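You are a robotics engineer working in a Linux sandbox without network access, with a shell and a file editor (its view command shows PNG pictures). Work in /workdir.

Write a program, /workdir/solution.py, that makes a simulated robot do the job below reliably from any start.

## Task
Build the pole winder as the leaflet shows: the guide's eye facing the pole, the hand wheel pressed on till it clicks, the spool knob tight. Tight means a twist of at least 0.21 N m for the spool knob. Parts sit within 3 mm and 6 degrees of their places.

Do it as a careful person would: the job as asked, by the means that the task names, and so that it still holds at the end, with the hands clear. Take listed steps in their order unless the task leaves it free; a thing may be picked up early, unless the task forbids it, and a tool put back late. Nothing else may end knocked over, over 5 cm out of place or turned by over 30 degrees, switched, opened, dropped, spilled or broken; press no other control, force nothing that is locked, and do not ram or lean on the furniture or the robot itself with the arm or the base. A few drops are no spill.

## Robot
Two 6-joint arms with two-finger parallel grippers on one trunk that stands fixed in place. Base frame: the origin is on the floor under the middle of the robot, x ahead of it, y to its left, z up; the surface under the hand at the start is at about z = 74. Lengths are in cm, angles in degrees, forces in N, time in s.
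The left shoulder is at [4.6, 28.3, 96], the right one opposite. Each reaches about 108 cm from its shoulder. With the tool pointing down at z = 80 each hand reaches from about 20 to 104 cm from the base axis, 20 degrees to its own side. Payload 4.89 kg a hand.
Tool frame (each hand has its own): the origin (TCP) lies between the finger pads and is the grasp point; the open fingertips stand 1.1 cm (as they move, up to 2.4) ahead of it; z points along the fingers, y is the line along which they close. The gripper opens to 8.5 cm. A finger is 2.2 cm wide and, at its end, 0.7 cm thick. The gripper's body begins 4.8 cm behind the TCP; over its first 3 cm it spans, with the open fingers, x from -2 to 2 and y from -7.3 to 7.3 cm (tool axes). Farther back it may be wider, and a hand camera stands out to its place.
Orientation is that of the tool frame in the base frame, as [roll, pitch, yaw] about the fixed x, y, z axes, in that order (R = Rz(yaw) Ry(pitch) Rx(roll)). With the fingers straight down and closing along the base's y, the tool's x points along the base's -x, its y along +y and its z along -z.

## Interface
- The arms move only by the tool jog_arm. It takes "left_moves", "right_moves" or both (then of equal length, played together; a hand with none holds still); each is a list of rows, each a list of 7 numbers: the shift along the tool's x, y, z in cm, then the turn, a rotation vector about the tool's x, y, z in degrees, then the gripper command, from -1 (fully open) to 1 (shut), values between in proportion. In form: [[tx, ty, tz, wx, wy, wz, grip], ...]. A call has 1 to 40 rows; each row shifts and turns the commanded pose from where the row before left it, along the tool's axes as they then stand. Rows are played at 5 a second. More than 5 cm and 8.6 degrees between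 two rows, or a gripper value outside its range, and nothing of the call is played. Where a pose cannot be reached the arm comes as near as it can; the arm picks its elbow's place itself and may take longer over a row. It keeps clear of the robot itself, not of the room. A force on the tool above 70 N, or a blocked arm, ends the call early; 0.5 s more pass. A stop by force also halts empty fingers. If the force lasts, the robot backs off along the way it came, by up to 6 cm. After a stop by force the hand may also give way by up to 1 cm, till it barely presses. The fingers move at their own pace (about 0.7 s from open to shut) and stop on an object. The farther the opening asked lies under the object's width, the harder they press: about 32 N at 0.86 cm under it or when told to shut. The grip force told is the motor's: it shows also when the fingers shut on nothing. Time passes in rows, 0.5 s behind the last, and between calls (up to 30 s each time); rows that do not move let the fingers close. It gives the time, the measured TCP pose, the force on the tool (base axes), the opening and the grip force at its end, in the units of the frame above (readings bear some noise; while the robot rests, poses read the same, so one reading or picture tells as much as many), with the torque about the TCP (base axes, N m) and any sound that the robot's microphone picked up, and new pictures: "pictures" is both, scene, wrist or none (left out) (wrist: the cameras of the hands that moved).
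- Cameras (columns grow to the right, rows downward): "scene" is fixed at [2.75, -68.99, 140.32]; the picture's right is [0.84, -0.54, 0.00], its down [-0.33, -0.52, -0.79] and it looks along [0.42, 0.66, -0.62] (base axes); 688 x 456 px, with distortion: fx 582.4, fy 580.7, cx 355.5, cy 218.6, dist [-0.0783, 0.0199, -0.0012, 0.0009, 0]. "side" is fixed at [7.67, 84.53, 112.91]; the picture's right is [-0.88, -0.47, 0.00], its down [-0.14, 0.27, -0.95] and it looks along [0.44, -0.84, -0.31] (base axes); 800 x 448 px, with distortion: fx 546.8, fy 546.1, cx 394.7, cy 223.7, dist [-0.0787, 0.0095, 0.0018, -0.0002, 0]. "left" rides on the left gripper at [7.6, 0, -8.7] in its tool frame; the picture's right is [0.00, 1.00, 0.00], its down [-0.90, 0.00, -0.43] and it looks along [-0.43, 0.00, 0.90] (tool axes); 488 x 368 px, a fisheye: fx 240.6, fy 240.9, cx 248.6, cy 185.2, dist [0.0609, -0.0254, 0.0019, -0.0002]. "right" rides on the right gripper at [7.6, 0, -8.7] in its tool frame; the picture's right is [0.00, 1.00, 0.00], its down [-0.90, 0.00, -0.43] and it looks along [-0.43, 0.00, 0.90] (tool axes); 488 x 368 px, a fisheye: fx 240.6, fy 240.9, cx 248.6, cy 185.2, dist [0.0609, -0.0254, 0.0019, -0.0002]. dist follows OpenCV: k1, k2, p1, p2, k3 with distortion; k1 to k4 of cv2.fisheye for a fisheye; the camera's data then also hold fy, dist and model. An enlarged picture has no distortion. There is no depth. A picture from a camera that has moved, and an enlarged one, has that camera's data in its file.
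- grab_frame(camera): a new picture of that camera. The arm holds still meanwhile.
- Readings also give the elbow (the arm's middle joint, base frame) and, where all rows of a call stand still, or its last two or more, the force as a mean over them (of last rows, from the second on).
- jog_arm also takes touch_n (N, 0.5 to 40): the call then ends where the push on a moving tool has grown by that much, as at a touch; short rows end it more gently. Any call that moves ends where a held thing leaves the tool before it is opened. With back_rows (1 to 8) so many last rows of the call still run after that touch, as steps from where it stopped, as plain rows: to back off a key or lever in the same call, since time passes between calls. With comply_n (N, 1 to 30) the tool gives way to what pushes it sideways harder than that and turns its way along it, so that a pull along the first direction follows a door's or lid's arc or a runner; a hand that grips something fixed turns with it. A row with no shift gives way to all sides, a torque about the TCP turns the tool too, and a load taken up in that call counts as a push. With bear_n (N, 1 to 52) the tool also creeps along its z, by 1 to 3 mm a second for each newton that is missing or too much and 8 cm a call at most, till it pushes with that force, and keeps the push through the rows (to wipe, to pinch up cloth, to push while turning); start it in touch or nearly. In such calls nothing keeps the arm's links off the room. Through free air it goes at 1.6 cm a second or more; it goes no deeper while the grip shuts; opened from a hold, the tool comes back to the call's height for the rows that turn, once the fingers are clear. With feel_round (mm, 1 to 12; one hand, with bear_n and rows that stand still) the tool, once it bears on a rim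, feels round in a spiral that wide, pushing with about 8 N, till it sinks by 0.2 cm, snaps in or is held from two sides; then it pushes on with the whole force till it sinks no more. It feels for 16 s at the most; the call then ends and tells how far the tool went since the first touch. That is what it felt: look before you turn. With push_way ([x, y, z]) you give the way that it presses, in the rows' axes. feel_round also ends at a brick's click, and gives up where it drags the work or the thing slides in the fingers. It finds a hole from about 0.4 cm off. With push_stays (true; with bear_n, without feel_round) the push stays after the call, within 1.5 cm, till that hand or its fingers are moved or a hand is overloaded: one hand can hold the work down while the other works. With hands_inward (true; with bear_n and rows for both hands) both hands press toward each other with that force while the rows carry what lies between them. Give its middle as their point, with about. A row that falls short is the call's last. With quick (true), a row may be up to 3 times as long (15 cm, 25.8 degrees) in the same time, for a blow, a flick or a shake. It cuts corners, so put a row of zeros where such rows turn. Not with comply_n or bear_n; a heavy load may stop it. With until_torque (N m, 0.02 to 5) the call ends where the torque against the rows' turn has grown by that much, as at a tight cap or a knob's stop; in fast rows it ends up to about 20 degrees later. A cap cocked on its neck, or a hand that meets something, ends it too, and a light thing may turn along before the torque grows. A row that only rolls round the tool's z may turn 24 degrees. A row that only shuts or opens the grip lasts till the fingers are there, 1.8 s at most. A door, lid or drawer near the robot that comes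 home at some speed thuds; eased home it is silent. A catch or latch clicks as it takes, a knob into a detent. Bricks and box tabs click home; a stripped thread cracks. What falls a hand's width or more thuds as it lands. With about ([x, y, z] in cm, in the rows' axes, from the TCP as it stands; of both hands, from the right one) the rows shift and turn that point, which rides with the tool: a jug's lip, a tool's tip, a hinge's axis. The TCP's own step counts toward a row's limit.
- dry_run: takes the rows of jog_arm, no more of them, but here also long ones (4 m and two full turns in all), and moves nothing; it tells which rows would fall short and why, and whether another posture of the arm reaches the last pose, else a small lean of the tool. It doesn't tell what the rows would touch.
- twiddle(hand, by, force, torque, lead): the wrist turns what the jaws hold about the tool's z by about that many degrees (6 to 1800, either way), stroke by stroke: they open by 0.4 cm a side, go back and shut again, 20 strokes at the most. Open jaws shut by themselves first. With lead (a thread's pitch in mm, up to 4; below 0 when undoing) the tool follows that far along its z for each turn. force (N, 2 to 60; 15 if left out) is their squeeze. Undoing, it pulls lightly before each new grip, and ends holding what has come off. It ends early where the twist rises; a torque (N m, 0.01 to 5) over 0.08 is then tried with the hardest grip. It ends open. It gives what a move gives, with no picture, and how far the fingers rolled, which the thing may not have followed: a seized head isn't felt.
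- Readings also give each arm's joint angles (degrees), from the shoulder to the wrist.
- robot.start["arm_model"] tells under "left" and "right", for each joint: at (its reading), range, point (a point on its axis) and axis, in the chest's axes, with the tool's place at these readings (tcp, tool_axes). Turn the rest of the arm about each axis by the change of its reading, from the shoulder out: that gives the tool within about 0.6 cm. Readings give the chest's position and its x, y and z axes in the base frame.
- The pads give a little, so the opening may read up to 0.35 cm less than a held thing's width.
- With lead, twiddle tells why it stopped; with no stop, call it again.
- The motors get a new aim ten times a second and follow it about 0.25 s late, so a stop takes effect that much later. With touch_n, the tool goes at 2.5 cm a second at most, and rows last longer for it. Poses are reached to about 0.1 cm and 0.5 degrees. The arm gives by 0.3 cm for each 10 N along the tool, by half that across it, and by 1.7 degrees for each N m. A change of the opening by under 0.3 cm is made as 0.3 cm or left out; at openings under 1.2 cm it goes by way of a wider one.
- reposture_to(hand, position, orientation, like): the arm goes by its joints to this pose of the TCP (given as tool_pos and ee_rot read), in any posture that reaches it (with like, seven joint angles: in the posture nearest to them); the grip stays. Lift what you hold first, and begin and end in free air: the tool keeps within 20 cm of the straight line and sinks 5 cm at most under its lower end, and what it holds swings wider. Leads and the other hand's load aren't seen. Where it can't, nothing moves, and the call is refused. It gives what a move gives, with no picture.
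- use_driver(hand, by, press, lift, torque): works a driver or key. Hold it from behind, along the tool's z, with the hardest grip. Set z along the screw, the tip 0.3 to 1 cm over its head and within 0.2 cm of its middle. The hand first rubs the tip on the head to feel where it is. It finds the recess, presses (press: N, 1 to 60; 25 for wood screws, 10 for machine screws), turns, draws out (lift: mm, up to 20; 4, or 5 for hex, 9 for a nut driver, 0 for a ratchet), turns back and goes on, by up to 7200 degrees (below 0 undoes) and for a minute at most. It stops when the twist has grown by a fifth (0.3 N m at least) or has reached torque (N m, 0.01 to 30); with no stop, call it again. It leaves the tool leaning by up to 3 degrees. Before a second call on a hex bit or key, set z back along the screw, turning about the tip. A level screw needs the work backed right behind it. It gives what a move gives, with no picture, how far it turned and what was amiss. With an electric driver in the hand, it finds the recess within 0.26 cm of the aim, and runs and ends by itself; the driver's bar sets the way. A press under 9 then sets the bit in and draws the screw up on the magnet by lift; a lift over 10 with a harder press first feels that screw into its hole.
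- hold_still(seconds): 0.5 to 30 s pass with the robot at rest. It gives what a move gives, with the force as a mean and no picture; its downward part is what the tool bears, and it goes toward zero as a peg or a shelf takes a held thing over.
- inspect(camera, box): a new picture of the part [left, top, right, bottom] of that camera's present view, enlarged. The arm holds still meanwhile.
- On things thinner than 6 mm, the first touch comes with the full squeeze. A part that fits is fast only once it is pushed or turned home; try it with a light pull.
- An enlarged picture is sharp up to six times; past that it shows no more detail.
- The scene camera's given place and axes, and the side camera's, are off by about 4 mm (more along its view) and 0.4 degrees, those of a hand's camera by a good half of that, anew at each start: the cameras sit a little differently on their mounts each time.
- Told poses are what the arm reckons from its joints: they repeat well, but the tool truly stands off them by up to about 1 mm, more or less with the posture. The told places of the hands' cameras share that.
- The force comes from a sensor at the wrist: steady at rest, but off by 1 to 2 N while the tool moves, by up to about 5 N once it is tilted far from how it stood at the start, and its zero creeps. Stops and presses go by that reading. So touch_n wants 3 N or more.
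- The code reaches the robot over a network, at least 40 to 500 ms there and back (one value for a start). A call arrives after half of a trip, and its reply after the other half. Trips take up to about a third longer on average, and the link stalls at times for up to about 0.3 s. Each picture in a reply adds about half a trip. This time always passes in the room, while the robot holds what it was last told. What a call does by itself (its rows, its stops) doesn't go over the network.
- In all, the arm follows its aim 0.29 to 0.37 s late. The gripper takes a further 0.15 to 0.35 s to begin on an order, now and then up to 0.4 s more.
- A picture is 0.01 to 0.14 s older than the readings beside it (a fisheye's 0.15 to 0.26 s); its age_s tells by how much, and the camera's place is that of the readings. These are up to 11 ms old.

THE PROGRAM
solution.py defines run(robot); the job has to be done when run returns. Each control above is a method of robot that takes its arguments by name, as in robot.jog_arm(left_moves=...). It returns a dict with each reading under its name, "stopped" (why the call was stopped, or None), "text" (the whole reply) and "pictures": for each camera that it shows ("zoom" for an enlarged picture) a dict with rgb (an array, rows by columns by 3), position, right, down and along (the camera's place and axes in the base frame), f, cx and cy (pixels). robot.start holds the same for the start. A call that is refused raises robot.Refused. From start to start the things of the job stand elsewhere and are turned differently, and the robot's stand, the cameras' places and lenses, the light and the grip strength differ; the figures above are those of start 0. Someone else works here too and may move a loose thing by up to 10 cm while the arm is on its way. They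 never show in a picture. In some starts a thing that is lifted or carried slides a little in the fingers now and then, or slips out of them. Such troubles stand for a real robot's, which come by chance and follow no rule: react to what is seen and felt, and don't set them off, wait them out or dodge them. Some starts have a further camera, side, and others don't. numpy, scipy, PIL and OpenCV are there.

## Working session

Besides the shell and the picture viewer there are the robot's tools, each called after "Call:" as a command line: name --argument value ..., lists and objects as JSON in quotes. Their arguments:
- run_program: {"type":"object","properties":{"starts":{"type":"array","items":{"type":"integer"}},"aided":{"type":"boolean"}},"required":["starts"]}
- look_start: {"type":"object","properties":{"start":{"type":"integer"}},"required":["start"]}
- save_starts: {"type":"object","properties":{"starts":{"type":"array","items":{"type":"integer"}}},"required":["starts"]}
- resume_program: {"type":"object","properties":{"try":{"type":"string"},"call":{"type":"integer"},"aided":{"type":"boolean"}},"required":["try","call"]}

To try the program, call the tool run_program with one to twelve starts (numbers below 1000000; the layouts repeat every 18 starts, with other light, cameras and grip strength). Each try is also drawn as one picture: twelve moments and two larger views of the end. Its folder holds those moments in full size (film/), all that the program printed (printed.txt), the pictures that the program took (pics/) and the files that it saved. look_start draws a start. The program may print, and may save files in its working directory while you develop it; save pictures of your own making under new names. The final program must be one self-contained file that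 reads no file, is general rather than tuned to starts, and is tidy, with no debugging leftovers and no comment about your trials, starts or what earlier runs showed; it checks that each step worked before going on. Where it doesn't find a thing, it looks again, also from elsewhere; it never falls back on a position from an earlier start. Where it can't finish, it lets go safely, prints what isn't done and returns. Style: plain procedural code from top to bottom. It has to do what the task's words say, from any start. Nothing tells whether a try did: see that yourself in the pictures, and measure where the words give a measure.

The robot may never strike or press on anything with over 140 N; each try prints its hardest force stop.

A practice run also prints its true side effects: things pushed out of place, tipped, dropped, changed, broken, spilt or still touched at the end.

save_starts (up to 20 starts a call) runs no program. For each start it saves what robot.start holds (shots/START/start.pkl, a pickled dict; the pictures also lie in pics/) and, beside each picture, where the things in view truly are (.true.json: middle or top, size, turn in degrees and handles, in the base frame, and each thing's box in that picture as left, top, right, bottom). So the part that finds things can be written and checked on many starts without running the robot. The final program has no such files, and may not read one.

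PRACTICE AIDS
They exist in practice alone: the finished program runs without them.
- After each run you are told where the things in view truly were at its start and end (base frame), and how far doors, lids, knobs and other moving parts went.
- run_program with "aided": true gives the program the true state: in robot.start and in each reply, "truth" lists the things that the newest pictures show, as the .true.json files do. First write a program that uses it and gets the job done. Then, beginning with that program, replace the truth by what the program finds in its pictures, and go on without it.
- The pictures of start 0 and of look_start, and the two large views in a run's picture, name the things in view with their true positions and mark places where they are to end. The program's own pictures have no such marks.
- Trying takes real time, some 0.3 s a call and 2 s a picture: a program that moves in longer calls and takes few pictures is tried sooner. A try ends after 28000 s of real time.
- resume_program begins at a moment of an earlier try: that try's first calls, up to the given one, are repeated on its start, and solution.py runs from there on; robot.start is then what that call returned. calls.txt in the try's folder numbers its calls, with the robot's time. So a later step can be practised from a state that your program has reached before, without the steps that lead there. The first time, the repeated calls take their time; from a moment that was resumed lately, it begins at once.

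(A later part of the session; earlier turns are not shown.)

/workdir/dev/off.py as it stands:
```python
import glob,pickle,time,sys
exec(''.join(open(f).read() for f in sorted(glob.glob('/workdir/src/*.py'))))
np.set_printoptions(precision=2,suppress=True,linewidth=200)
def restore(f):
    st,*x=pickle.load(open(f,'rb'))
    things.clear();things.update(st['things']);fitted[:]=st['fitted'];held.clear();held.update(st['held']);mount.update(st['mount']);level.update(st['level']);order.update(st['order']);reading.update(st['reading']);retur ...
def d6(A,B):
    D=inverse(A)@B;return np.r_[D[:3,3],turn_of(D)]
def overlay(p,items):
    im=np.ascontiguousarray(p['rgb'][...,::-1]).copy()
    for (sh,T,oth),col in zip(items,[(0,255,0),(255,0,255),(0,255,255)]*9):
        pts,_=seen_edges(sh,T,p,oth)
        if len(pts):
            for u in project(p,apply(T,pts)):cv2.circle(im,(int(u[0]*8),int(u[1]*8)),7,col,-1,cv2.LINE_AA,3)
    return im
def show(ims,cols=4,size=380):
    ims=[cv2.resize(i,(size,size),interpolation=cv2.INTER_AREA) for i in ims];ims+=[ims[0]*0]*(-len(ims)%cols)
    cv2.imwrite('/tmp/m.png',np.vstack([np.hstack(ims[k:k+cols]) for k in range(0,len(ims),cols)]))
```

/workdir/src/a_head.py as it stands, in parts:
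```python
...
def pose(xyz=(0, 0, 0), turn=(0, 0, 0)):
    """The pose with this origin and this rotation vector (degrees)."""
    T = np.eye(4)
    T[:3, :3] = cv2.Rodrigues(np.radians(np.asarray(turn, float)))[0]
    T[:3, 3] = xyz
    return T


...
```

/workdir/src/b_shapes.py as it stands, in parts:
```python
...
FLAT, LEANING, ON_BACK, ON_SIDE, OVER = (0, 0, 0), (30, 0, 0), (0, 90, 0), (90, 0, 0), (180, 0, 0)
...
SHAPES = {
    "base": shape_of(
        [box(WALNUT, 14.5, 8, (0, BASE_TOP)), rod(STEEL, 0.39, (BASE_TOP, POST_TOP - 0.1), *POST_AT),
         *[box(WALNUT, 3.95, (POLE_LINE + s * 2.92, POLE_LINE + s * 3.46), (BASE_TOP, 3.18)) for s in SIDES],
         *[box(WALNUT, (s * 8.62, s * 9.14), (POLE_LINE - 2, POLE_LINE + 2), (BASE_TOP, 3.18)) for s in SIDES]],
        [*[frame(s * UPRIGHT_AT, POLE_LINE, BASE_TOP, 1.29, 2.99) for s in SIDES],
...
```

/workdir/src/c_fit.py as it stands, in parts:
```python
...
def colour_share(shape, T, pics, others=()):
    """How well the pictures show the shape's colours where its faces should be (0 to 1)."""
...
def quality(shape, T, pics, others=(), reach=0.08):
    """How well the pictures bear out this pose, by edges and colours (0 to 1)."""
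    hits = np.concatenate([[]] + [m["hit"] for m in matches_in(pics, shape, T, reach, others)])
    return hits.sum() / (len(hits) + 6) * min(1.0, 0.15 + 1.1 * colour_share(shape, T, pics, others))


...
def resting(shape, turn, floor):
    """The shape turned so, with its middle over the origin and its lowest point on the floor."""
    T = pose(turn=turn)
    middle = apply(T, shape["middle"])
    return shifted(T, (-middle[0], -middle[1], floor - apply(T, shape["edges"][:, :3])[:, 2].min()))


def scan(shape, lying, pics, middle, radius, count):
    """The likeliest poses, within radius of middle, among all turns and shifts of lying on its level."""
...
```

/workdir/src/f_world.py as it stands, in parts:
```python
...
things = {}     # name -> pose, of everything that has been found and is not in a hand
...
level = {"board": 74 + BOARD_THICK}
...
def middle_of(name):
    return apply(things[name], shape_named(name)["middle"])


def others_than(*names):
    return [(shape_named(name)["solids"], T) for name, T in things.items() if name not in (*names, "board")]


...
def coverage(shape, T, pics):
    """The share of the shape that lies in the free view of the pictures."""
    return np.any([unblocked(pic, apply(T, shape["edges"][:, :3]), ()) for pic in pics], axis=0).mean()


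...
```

```bash
cd /workdir; cut -c1-170 runs/012_start0/log.txt | grep -v "last_look True\|close_on True\|refit base True\|travel failed" | sed -n '1,20p' | cut -c11-70 | paste - - ; cut -c1-170 runs/012_start0/log.txt | sed -n '/PLAN wheel/,$p'; echo; cut -c1-150 runs/012_start3/log.txt | cut -c11-80 | paste - -;  echo; cut -c1-150 runs/012_start16/log.txt | cut -c11-100 | paste - -
```

```text
detect base q 0.80/0.58 [47.3  1.2 79.8] tilt 0  1s	detect board q 0.50/0.40 [50.3  1.3 73.6] tilt 0  0s
calibrate 0.76 8 74.99 [-0.16  0.26  0.03  0.11  0.05 -0.2 ]	detect pole q 0.59/0.17 [60.9 27.3 77.8] tilt 90  6s
detect upright 1 q 0.78/0.72 [ 44.3 -28.9  80.3] tilt 0  5s	detect upright 2 q 0.72/0.13 [ 58.  -21.   80.3] tilt 0  7s
detect spool q 0.75/0.08 [52.  31.2 77.7] tilt 0  2s	detect wheel q 0.73/0.25 [ 41.5 -36.1  76.3] tilt 0  2s
detect keeper 1 q 0.75/0.74 [ 41.5 -20.   75.7] tilt 0  0s	detect keeper 2 q 0.74/0.00 [ 53.5 -40.1  75.7] tilt 0  0s
detect pan q 0.67/0.35 [62.3 -6.7 75.9] tilt 0  4s	detect bearing 1 q 0.64/0.57 [ 49.3 -34.4  76.1] tilt 0  6s
detect bearing 2 q 0.57/0.30 [ 48.8 -18.3  76.1] tilt 0  6s	detect pad q 0.82/0.00 [42.  38.  75.4] tilt 0  1s
detect knob q 0.74/0.00 [53.4 40.9 75.8] tilt 0  1s	detect guide q 0.52/0.18 [48.6 23.4 78.5] tilt 0  3s
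PLAN upright 1 ('right', 'w', 5.6, 'cost 0.4', 'tilt 0', '')	   . l  F [-1.  0.  0.] w 8.53  {'left hand out of reach, ap
   . l  F [-1.  0.  0.] w 8.53  {'left hand out of reach, ap	  sight True q 0.75 slip [ 0.13  0.03  0.01 -0.09 -0.66  0.0
195   563 PLAN wheel ('right', 'w', 5.56, 'cost 3.6', 'tilt 45', '') 3s
197   570   last_look True q 0.83 [ 0.09  0.25 -0.01  0.01 -0.    0.17]
200   579   close_on True w 5.55 31.5 [ 0.02  0.01  0.01  0.01 -0.19  0.09]
205   592   refit base True q 0.76 [-0.02  0.02  0.01 -0.01 -0.02 -0.16]
205   592   refit pole True q 0.71 [ 0.    0.    0.09 -0.01  0.28  0.  ]
205   592   sight True q 0.72 slip [ 0.   -0.04  0.11  0.05 -1.61  0.05] reg [ 0. -0.  0.] [-0.    0.01 -0.05] w 5.55
209   605   close_on True w 4.96 31.4 [ 0.01 -0.01 -0.01  0.12 -0.26 -0.33]
211   608 press [ 0.07 -1.39  0.06] [-1.5, 0.3, -3.7] [0.2, 0.2, 0.5] [0.29, -0.19, -0.14]
212   611 press [ 0.07 -0.95  0.04] [-2.2, 0.0, -3.1] [0.6, 0.0, 0.3] [0.33, -0.17, -0.09]
213   613 press [ 0.01 -0.61  0.06] [-1.0, 0.2, -3.8] [0.3, -0.2, 0.6] [0.34, -0.15, -0.07]
214   615 press [ 0.01 -0.17  0.05] [-1.3, 0.1, -4.0] [0.3, 0.0, 0.6] [0.33, -0.19, -0.1]
215   617 press [0.05 0.05 0.12] [-1.9, -5.4, -5.3] [0.6, 5.2, 0.2] [0.42, -0.17, -0.05]
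216   619    . r  40 F [ -2. -12.  -6.] w 5.55  
216   619 press [0.07 0.24 0.14] [-1.5, -12.3, -5.9] [0.5, 11.4, 2.1] [0.4, -0.15, -0.04]
217   621    . r  40 F [ -2. -17.  -6.] w 5.55  {'heard': 'snap'}
217   621 press [0.02 0.46 0.15] [-2.0, -17.1, -6.2] [0.0, 15.5, 3.3] [0.4, -0.22, -0.05]
218   623    . r  40 F [ -2. -24.  -6.] w 5.55  
218   623 press [0.06 0.64 0.18] [-2.0, -23.8, -6.4] [-0.1, 21.4, 5.0] [0.3, -0.2, 0.03]
219   625    . r  40 F [ -1. -30.  -8.] w 5.55  
219   625 press [0.11 0.82 0.21] [-1.1, -30.1, -7.6] [-0.1, 25.2, 6.5] [0.21, -0.18, -0.05]
220   627    . r  40 F [ -2. -29.  -7.] w 5.55  
220   627 press [0.11 1.2  0.19] [-1.5, -28.9, -6.7] [0.3, 24.6, 6.1] [0.18, -0.27, -0.14]
221   629    . r  40 F [ -1. -30.  -7.] w 5.55  
221   629 press [0.07 1.63 0.25] [-0.6, -30.3, -7.2] [-0.3, 25.7, 6.5] [0.2, -0.2, -0.07]
222   632    . r  40 F [ -1. -26.  -7.] w 5.55  
222   632 press [0.07 2.12 0.29] [-1.0, -26.1, -6.6] [-0.3, 23.3, 5.3] [0.19, -0.21, -0.24]
223   634    . r  40 F [ -2. -30.  -7.] w 5.52  
223   634 press [0.09 2.38 0.31] [-1.6, -30.1, -6.6] [-0.4, 24.0, 5.4] [0.19, -0.24, -0.09]
224   636    . r  40 F [ -2. -32.  -6.] w 5.6  
224   636 press [0.04 2.74 0.34] [-2.2, -32.0, -5.7] [1.4, 25.8, 4.6] [0.11, -0.23, 0.33]
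225   638    . r  F [ -1. -16.  -6.] w 5.6  
226   640    . r  F [ -2. -10.  -5.] w 5.6  
233   650   refit wheel True q 0.80 [-0.04 -0.11 -0.42  0.16  1.28 -0.  ]
235   660 PLAN wheel ('right', 'w', 5.56, 'cost 0.3', 'tilt 1', '') 3s
237   667   last_look True q 0.64 [-0.    0.01  0.06  0.06 -0.07  0.  ]
240   676   close_on True w 5.55 31.9 [ 0.04 -0.05  0.   -0.17  0.25  0.04]
245   685   refit base True q 0.73 [-0.29  0.01 -0.    0.01  0.01  0.05]
245   685   refit pole False q 0.03 [0. 0. 0. 0. 0. 0.]
245   685   sight True q 0.40 slip [-0.1  -0.13 -0.13  0.   -5.15 -0.01] reg [-0.1  -0.01  0.03] [ 0.  0. -0.] w 5.52
246   692    . l  F [ 4.  7. 19.] w 6.52  
246   692   travel failed left [51.  1. 90.]
247   694    . r  F [ 9. -6. 22.] w 5.84  
249   694   refit base False q 0.31 [0. 0. 0. 0. 0. 0.]
249   694   sight False q 0.12 slip [ 0.  0. -0.  0.  0.  0.] reg [0. 0. 0.] [0. 0. 0.] w 5.84
249   694 FAILED wheel
250   700   travel failed left [ 36.  46. 112.]

detect base q 0.41/0.31 [77.7  3.6 79.8] tilt 0  1s	detect board q 0.37/0.35 [58.5 30.8 73.5] tilt 0  0s
calibrate 0.66 8 74.96 [-0.04 -0.01 -0.    0.13 -0.06  0.09] [ 0.1   0	  travel failed right [ 36. -41. 112.]
   . r  15 F [-0.  0. -1.] w 8.53  {'right hand out of reach, approach	  travel failed right [ 36. -41. 112.]
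  travel failed right [ 36. -41. 112.]	   . r  15 F [-0.  1. -1.] w 8.53  {'right hand out of reach, approach
  travel failed right [ 36. -41. 112.]	  travel failed right [ 36. -41. 112.]
   . r  15 F [-0.  0.  0.] w 8.53  {'right hand out of reach, approach	  travel failed right [ 36. -41. 112.]
  travel failed right [ 36. -41. 112.]	   . r  15 F [ 0.  0. -1.] w 8.53  {'right hand out of reach, approach
  travel failed right [ 36. -41. 112.]	detect pole q 0.19/0.18 [70.5 41.1 77.5] tilt 89  4s
detect upright 1 nothing	detect upright 2 nothing
detect spool q 0.11/0.00 [85.9 47.1 77.7] tilt 0  0s	detect wheel q 0.26/0.25 [22.2  8.3 76.3] tilt 0  1s
detect keeper 1 nothing	detect keeper 2 nothing
detect pan q 0.45/0.43 [74.1 60.8 76. ] tilt 0  2s	detect bearing 1 q 0.21/0.20 [40.  -4.6 76. ] tilt 0  2s
detect bearing 2 q 0.21/0.20 [40.  -4.6 76. ] tilt 0  2s	detect pad nothing
detect knob nothing	detect guide q 0.13/0.13 [76.4 34.8 78.4] tilt 0  1s
  travel failed right [ 36. -41. 112.]	   . r  15 F [ 0.  0. -0.] w 8.53  {'right hand out of reach, approach
  travel failed right [ 36. -41. 112.]	   . l  F [-1. -1.  1.] w 8.53  {'left hand out of reach, approached a
  travel failed left [ 82.  34. 101.]	   . l  F [-1. -1.  1.] w 8.53  {'left hand out of reach, approached a
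  travel failed left [ 85.  35. 102.]	   . l  F [-0. -1.  1.] w 8.53  {'left hand out of reach, approached a
  travel failed left [ 86.  39. 104.]	   . l  F [-0. -1.  1.] w 8.53  {'left hand out of reach, approached a
  travel failed left [77. 32. 99.]	   . l  F [-0. -1.  1.] w 8.53  {'left hand out of reach, approached a
  travel failed left [75. 33. 99.]	   . l  F [-0. -1.  1.] w 8.53  {'left hand out of reach, approached a
  travel failed left [ 82.  41. 105.]	   . l  F [-0. -1.  1.] w 8.53  {'left hand out of reach, approached a
  travel failed left [82. 31. 98.]	   . l  F [-0. -1.  1.] w 8.53  {'left hand out of reach, approached a
  travel failed left [75. 30. 96.]	  travel failed right [64. 36. 96.]
  travel failed right [67. 38. 99.]	  travel failed right [ 72.  36. 101.]
  travel failed right [64. 33. 92.]	  travel failed right [56. 44. 92.]
  travel failed right [75. 33. 99.]	  travel failed right [67. 37. 99.]
  travel failed right [61. 36. 92.]	  travel failed right [ 36. -41. 112.]
   . r  15 F [ 1.  1. -1.] w 8.53  {'right hand out of reach, approach	  travel failed right [ 36. -41. 112.]
  travel failed right [ 36. -41. 112.]	   . r  15 F [ 1.  0. -0.] w 8.53  {'right hand out of reach, approach
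  travel failed right [ 36. -41. 112.]	  travel failed right [ 36. -41. 112.]
   . r  15 F [-0.  0. -1.] w 8.53  {'right hand out of reach, approach	  travel failed right [ 36. -41. 112.]
   . l  F [ 2.  4. -0.] w 8.53  {'left hand out of reach, approached a	  travel failed left [29. 29. 99.]
detect pole q 0.12/0.12 [55.8 34.5 78. ] tilt 90  5s	detect upright 1 q 0.10/0.10 [43.7 30.2 80.3] tilt 0  2s
detect upright 2 q 0.10/0.10 [43.7 30.2 80.3] tilt 0  2s	detect spool q 0.09/0.00 [85.9 47.1 77.7] tilt 0  1s
detect wheel q 0.14/0.13 [31.9 15.  76.3] tilt 0  2s	detect keeper 1 nothing
detect keeper 2 nothing	detect bearing 1 q 0.19/0.14 [36.7  1.6 76. ] tilt 0  3s
detect bearing 2 q 0.19/0.14 [36.7  1.6 76. ] tilt 0  3s	detect pad nothing
detect knob nothing	detect guide q 0.15/0.14 [35.6 18.3 78.4] tilt 0  1s
  travel failed right [ 36. -41. 112.]	   . r  15 F [ 0.  0. -0.] w 8.53  {'right hand out of reach, approach
  travel failed right [ 36. -41. 112.]	  travel failed right [ 36. -41. 112.]
   . r  15 F [ 0. -0. -0.] w 8.53  {'right hand out of reach, approach	  travel failed right [ 36. -41. 112.]
  travel failed left [60. 15. 96.]	  travel failed left [52. 23. 99.]
  travel failed left [50. 18. 92.]	  travel failed left [ 57.  22. 101.]
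  travel failed left [57. 14. 92.]	  travel failed left [60. 15. 96.]
  travel failed left [53. 15. 91.]	  travel failed right [ 36. -41. 112.]
   . r  15 F [ 1.  0. -0.] w 8.53  {'right hand out of reach, approach	  travel failed right [ 36. -41. 112.]
  travel failed right [ 36. -41. 112.]	   . r  15 F [ 1.  0. -1.] w 8.53  {'right hand out of reach, approach
  travel failed right [ 36. -41. 112.]	   . l  F [-2. -1.  2.] w 8.53  {'left hand out of reach, approached a
detect pole q 0.14/0.14 [86.6 -6.6 77. ] tilt 88 fallen 9s	detect upright 1 q 0.60/0.20 [ 60.9 -19.5  79.9] tilt 1 fallen 30s
detect upright 2 q 0.20/0.19 [74.8 -4.8 78.5] tilt 88 fallen 27s	detect spool q 0.55/0.14 [104.7  33.3  77.8] tilt 3 fallen 13s
detect wheel q 0.68/0.47 [ 52.  -21.   76.1] tilt 1 fallen 10s	detect keeper 1 q 0.66/0.17 [61.3 -7.7 75.4] tilt 1 fallen 8s
detect keeper 2 q 0.15/0.13 [61.2 -8.  77.4] tilt 14 fallen 7s	detect bearing 1 q 0.41/0.26 [ 65.7 -12.4  75.9] tilt 178 fallen 41s
detect bearing 2 q 0.26/0.24 [ 77.4 -10.9  75.7] tilt 173 fallen 41s	detect pad q 0.69/0.15 [84.  26.5 75.4] tilt 1 fallen 9s
detect knob q 0.62/0.07 [97.7 40.2 75.7] tilt 6 fallen 8s	detect guide q 0.25/0.25 [54.1  5.9 75.3] tilt 99 fallen 16s
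  travel failed right [ 36. -41. 112.]	   . r  15 F [-0.  0. -1.] w 8.53  {'right hand out of reach, approach
  travel failed right [ 36. -41. 112.]	PLAN upright 1 None 0s
FAILED upright 1	  travel failed right [ 36. -41. 112.]
   . r  15 F [ 0.  0. -0.] w 8.53  {'right hand out of reach, approach	  travel failed right [ 36. -41. 112.]

detect base q 0.79/0.42 [37.7 14.9 79.8] tilt 0  1s	detect board q 0.57/0.41 [39.9 10.3 73.6] tilt 0  0s
calibrate 0.69 8 75.0 [-0.01  0.3   0.08 -0.1   0.08  0.04] [ 0.01  0.26 -0.22 -0.03 -0.02	detect pole q 0.54/0.15 [51.7 36.1 77.9] tilt 90  7s
detect upright 1 q 0.71/0.14 [ 38.2 -12.   80.3] tilt 0  6s	detect upright 2 q 0.14/0.14 [36.3  4.7 80.4] tilt 0  7s
detect spool q 0.70/0.20 [37.5 50.  77.8] tilt 0  2s	detect wheel q 0.73/0.15 [ 32.1 -30.7  76.4] tilt 0  3s
detect keeper 1 q 0.72/0.68 [ 31.  -10.6  75.7] tilt 0  1s	detect keeper 2 q 0.68/0.00 [ 35.6 -21.3  75.7] tilt 0  1s
detect pan q 0.65/0.41 [51.4  6.3 76. ] tilt 0  4s	detect bearing 1 q 0.52/0.33 [44.6 -9.  76.1] tilt 0  5s
detect bearing 2 q 0.33/0.21 [ 52.7 -16.2  76.1] tilt 0  5s	detect pad q 0.74/0.00 [25.1 19.6 75.4] tilt 29  1s
detect knob q 0.69/0.08 [24.7 36.7 75.3] tilt 36  1s	detect guide q 0.56/0.23 [39.2 32.7 78.5] tilt 0  3s
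detect upright 2 q 0.14/0.13 [36.5  6.2 80.4] tilt 0  10s	detect upright 2 q 0.29/0.27 [61.4  9.8 78.7] tilt 84 fallen 58s
PLAN upright 1 ('right', 'w', 5.6, 'cost 0.3', 'tilt 0', '') 1s	  last_look True q 0.92 [ 0.01 -0.02 -0.01  0.02 -0.05  0.26]
  close_on True w 5.6 32.7 [-0.05  0.02  0.06 -0.19 -0.07 -0.51]	  refit base True q 0.78 [ 0.02 -0.01  0.01  0.01 -0.01 -0.14]
  sight True q 0.76 slip [ 0.1  -0.07 -0.03 -0.    0.37 -0.03] reg [-0.01  0.01 -0.02] [0.	  slide_in True [-0.02 -0.02 -0.04  0.14  0.08 -0.16]
  refit upright 1 True q 0.78 [ 0.02 -0.01 -0.05  0.06 -0.03 -0.21]	DONE upright 1
SEARCH upright 2 [38.23 15.   79.91]	detect upright 2 q 0.20/0.18 [36.9 24.  80.4] tilt 0  2s
detect upright 2 q 0.37/0.36 [34.7  1.6 80.2] tilt 89 fallen 8s	PLAN upright 2 None 1s
FAILED upright 2	
```

```bash
cd /workdir && grep -h "out of reach" runs/012_start0/log.txt | cut -c1-330; grep -n -B2 -A3 "out of reach" runs/012_start0/log.txt | cut -c1-100 | head -12; python - <<'E'
exec(open('dev/off.py').read())
pics,=restore(sorted(glob.glob('runs/012_start3/dbg/*detectguide.pkl'))[0])
ims=[overlay(p,[(SHAPES['board'],things['board'],[])]) for p in pics[:4]]
print([p['T'][:3,3] for p in pics[:4]])
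pics,=restore(sorted(glob.glob('runs/012_start16/dbg/*detectupright2.pkl'))[0])
T=pose((49.2,-30.4,level['board']),-2*Z);sh=SHAPES['upright']
print(quality(sh,T,pics,others_than()),colour_share(sh,T,pics),coverage(sh,T,pics),len(pics))
ims+=[overlay(p,[(sh,T,[])]) for p in pics[-4:]]
show(ims)
r=scan(sh,resting(sh,FLAT,level['board']),pics,middle_of('board'),52,3000)
print([(i,len(r),x[:2,3]) for i,x in enumerate(r) if np.linalg.norm(x[:2,3]-T[:2,3])<1.5])
E
```

```text
 49   157    . l  F [-1.  0.  0.] w 8.53  {'left hand out of reach, approached as far as the arm can': "row 28 (row 28: the arm would meet the robot's body; short by 2.0 cm and 5.0 degrees)"}
 50   158    . l  F [-1.  0.  0.] w 8.53  {'left hand out of reach, approached as far as the arm can': "row 1 (row 1: the arm would meet the robot's body; short by 1.1 cm and 2.0 degrees)"}
21- 48   149   travel failed left [38.  2. 95.]
22- 48   149   travel failed left [37. -1. 91.]
23: 49   157    . l  F [-1.  0.  0.] w 8.53  {'left hand out of reach, approached as far as the arm 
24- 49   157   travel failed left [33.  7. 91.]
25: 50   158    . l  F [-1.  0.  0.] w 8.53  {'left hand out of reach, approached as far as the arm 
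26- 50   158   travel failed left [34.  3. 90.]
27- 50   158   travel failed left [40. -1. 95.]
28- 52   164   refit base True q 0.76 [ 0.04 -0.01  0.04  0.01 -0.19 -0.06]
[array([ 56.06,  13.98, 124.88]), array([ 58.41, -16.58, 124.93]), array([ 81.75,  23.96, 122.35]), array([ 66.71,   3.57, 111.63])]
0.485584518575822 0.9347744285593941 1.0 15
[(228, 2433, array([ 49.25, -30.49])), (1089, 2433, array([ 49.25, -29.03])), (1154, 2433, array([ 48.63, -29.03]))]
```

View /tmp/m.png

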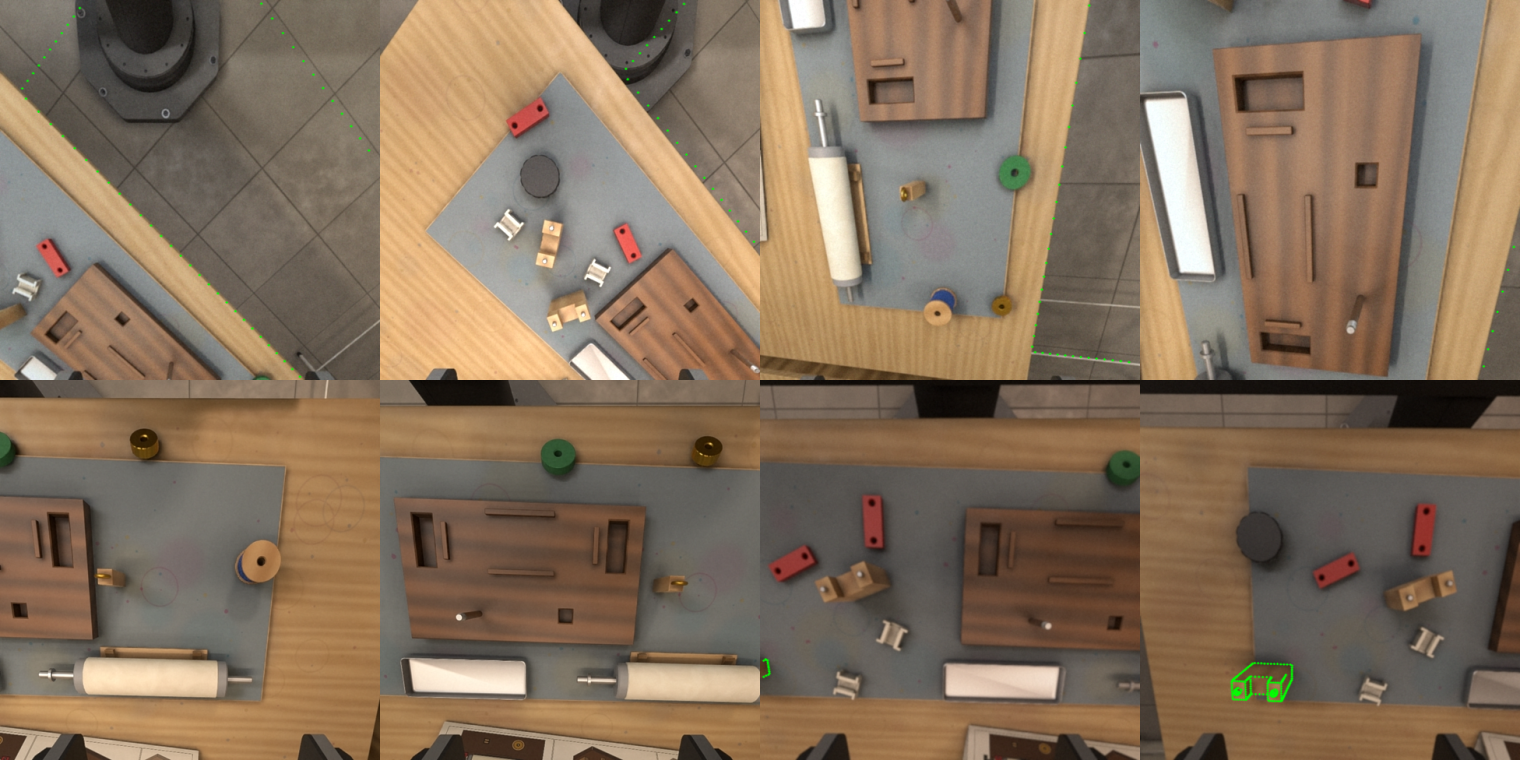

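```bash
cd /workdir && wc -l src/*.py dev/*.py && ls runs | tail -20
```

```text
   58 src/a_head.py
  160 src/b_shapes.py
  255 src/c_fit.py
   86 src/d_arm.py
   71 src/e_move.py
  125 src/f_world.py
  217 src/g_plan.py
  166 src/h_look.py
  234 src/i_hands.py
   71 src/j_job.py
   12 dev/build.py
   15 dev/data.py
   12 dev/e1.py
   32 dev/e2.py
   23 dev/e3.py
   38 dev/e4.py
   11 dev/ed.py
   73 dev/fitdims.py
   22 dev/geo.py
  116 dev/hook.py
   18 dev/layouts.py
   13 dev/mont.py
   18 dev/off.py
   83 dev/shapes0.py
   35 dev/t_plan.py
   25 dev/t_survey.py
   49 dev/xlib.py
 2038 total
005_start0
006_start0
007_start0
008_start16
008_start3
008_start9
009_start1
009_start10
009_start13
009_start15
009_start17
009_start2
009_start25
009_start32
009_start5
010_start0
011_start0
012_start0
012_start16
012_start3
```

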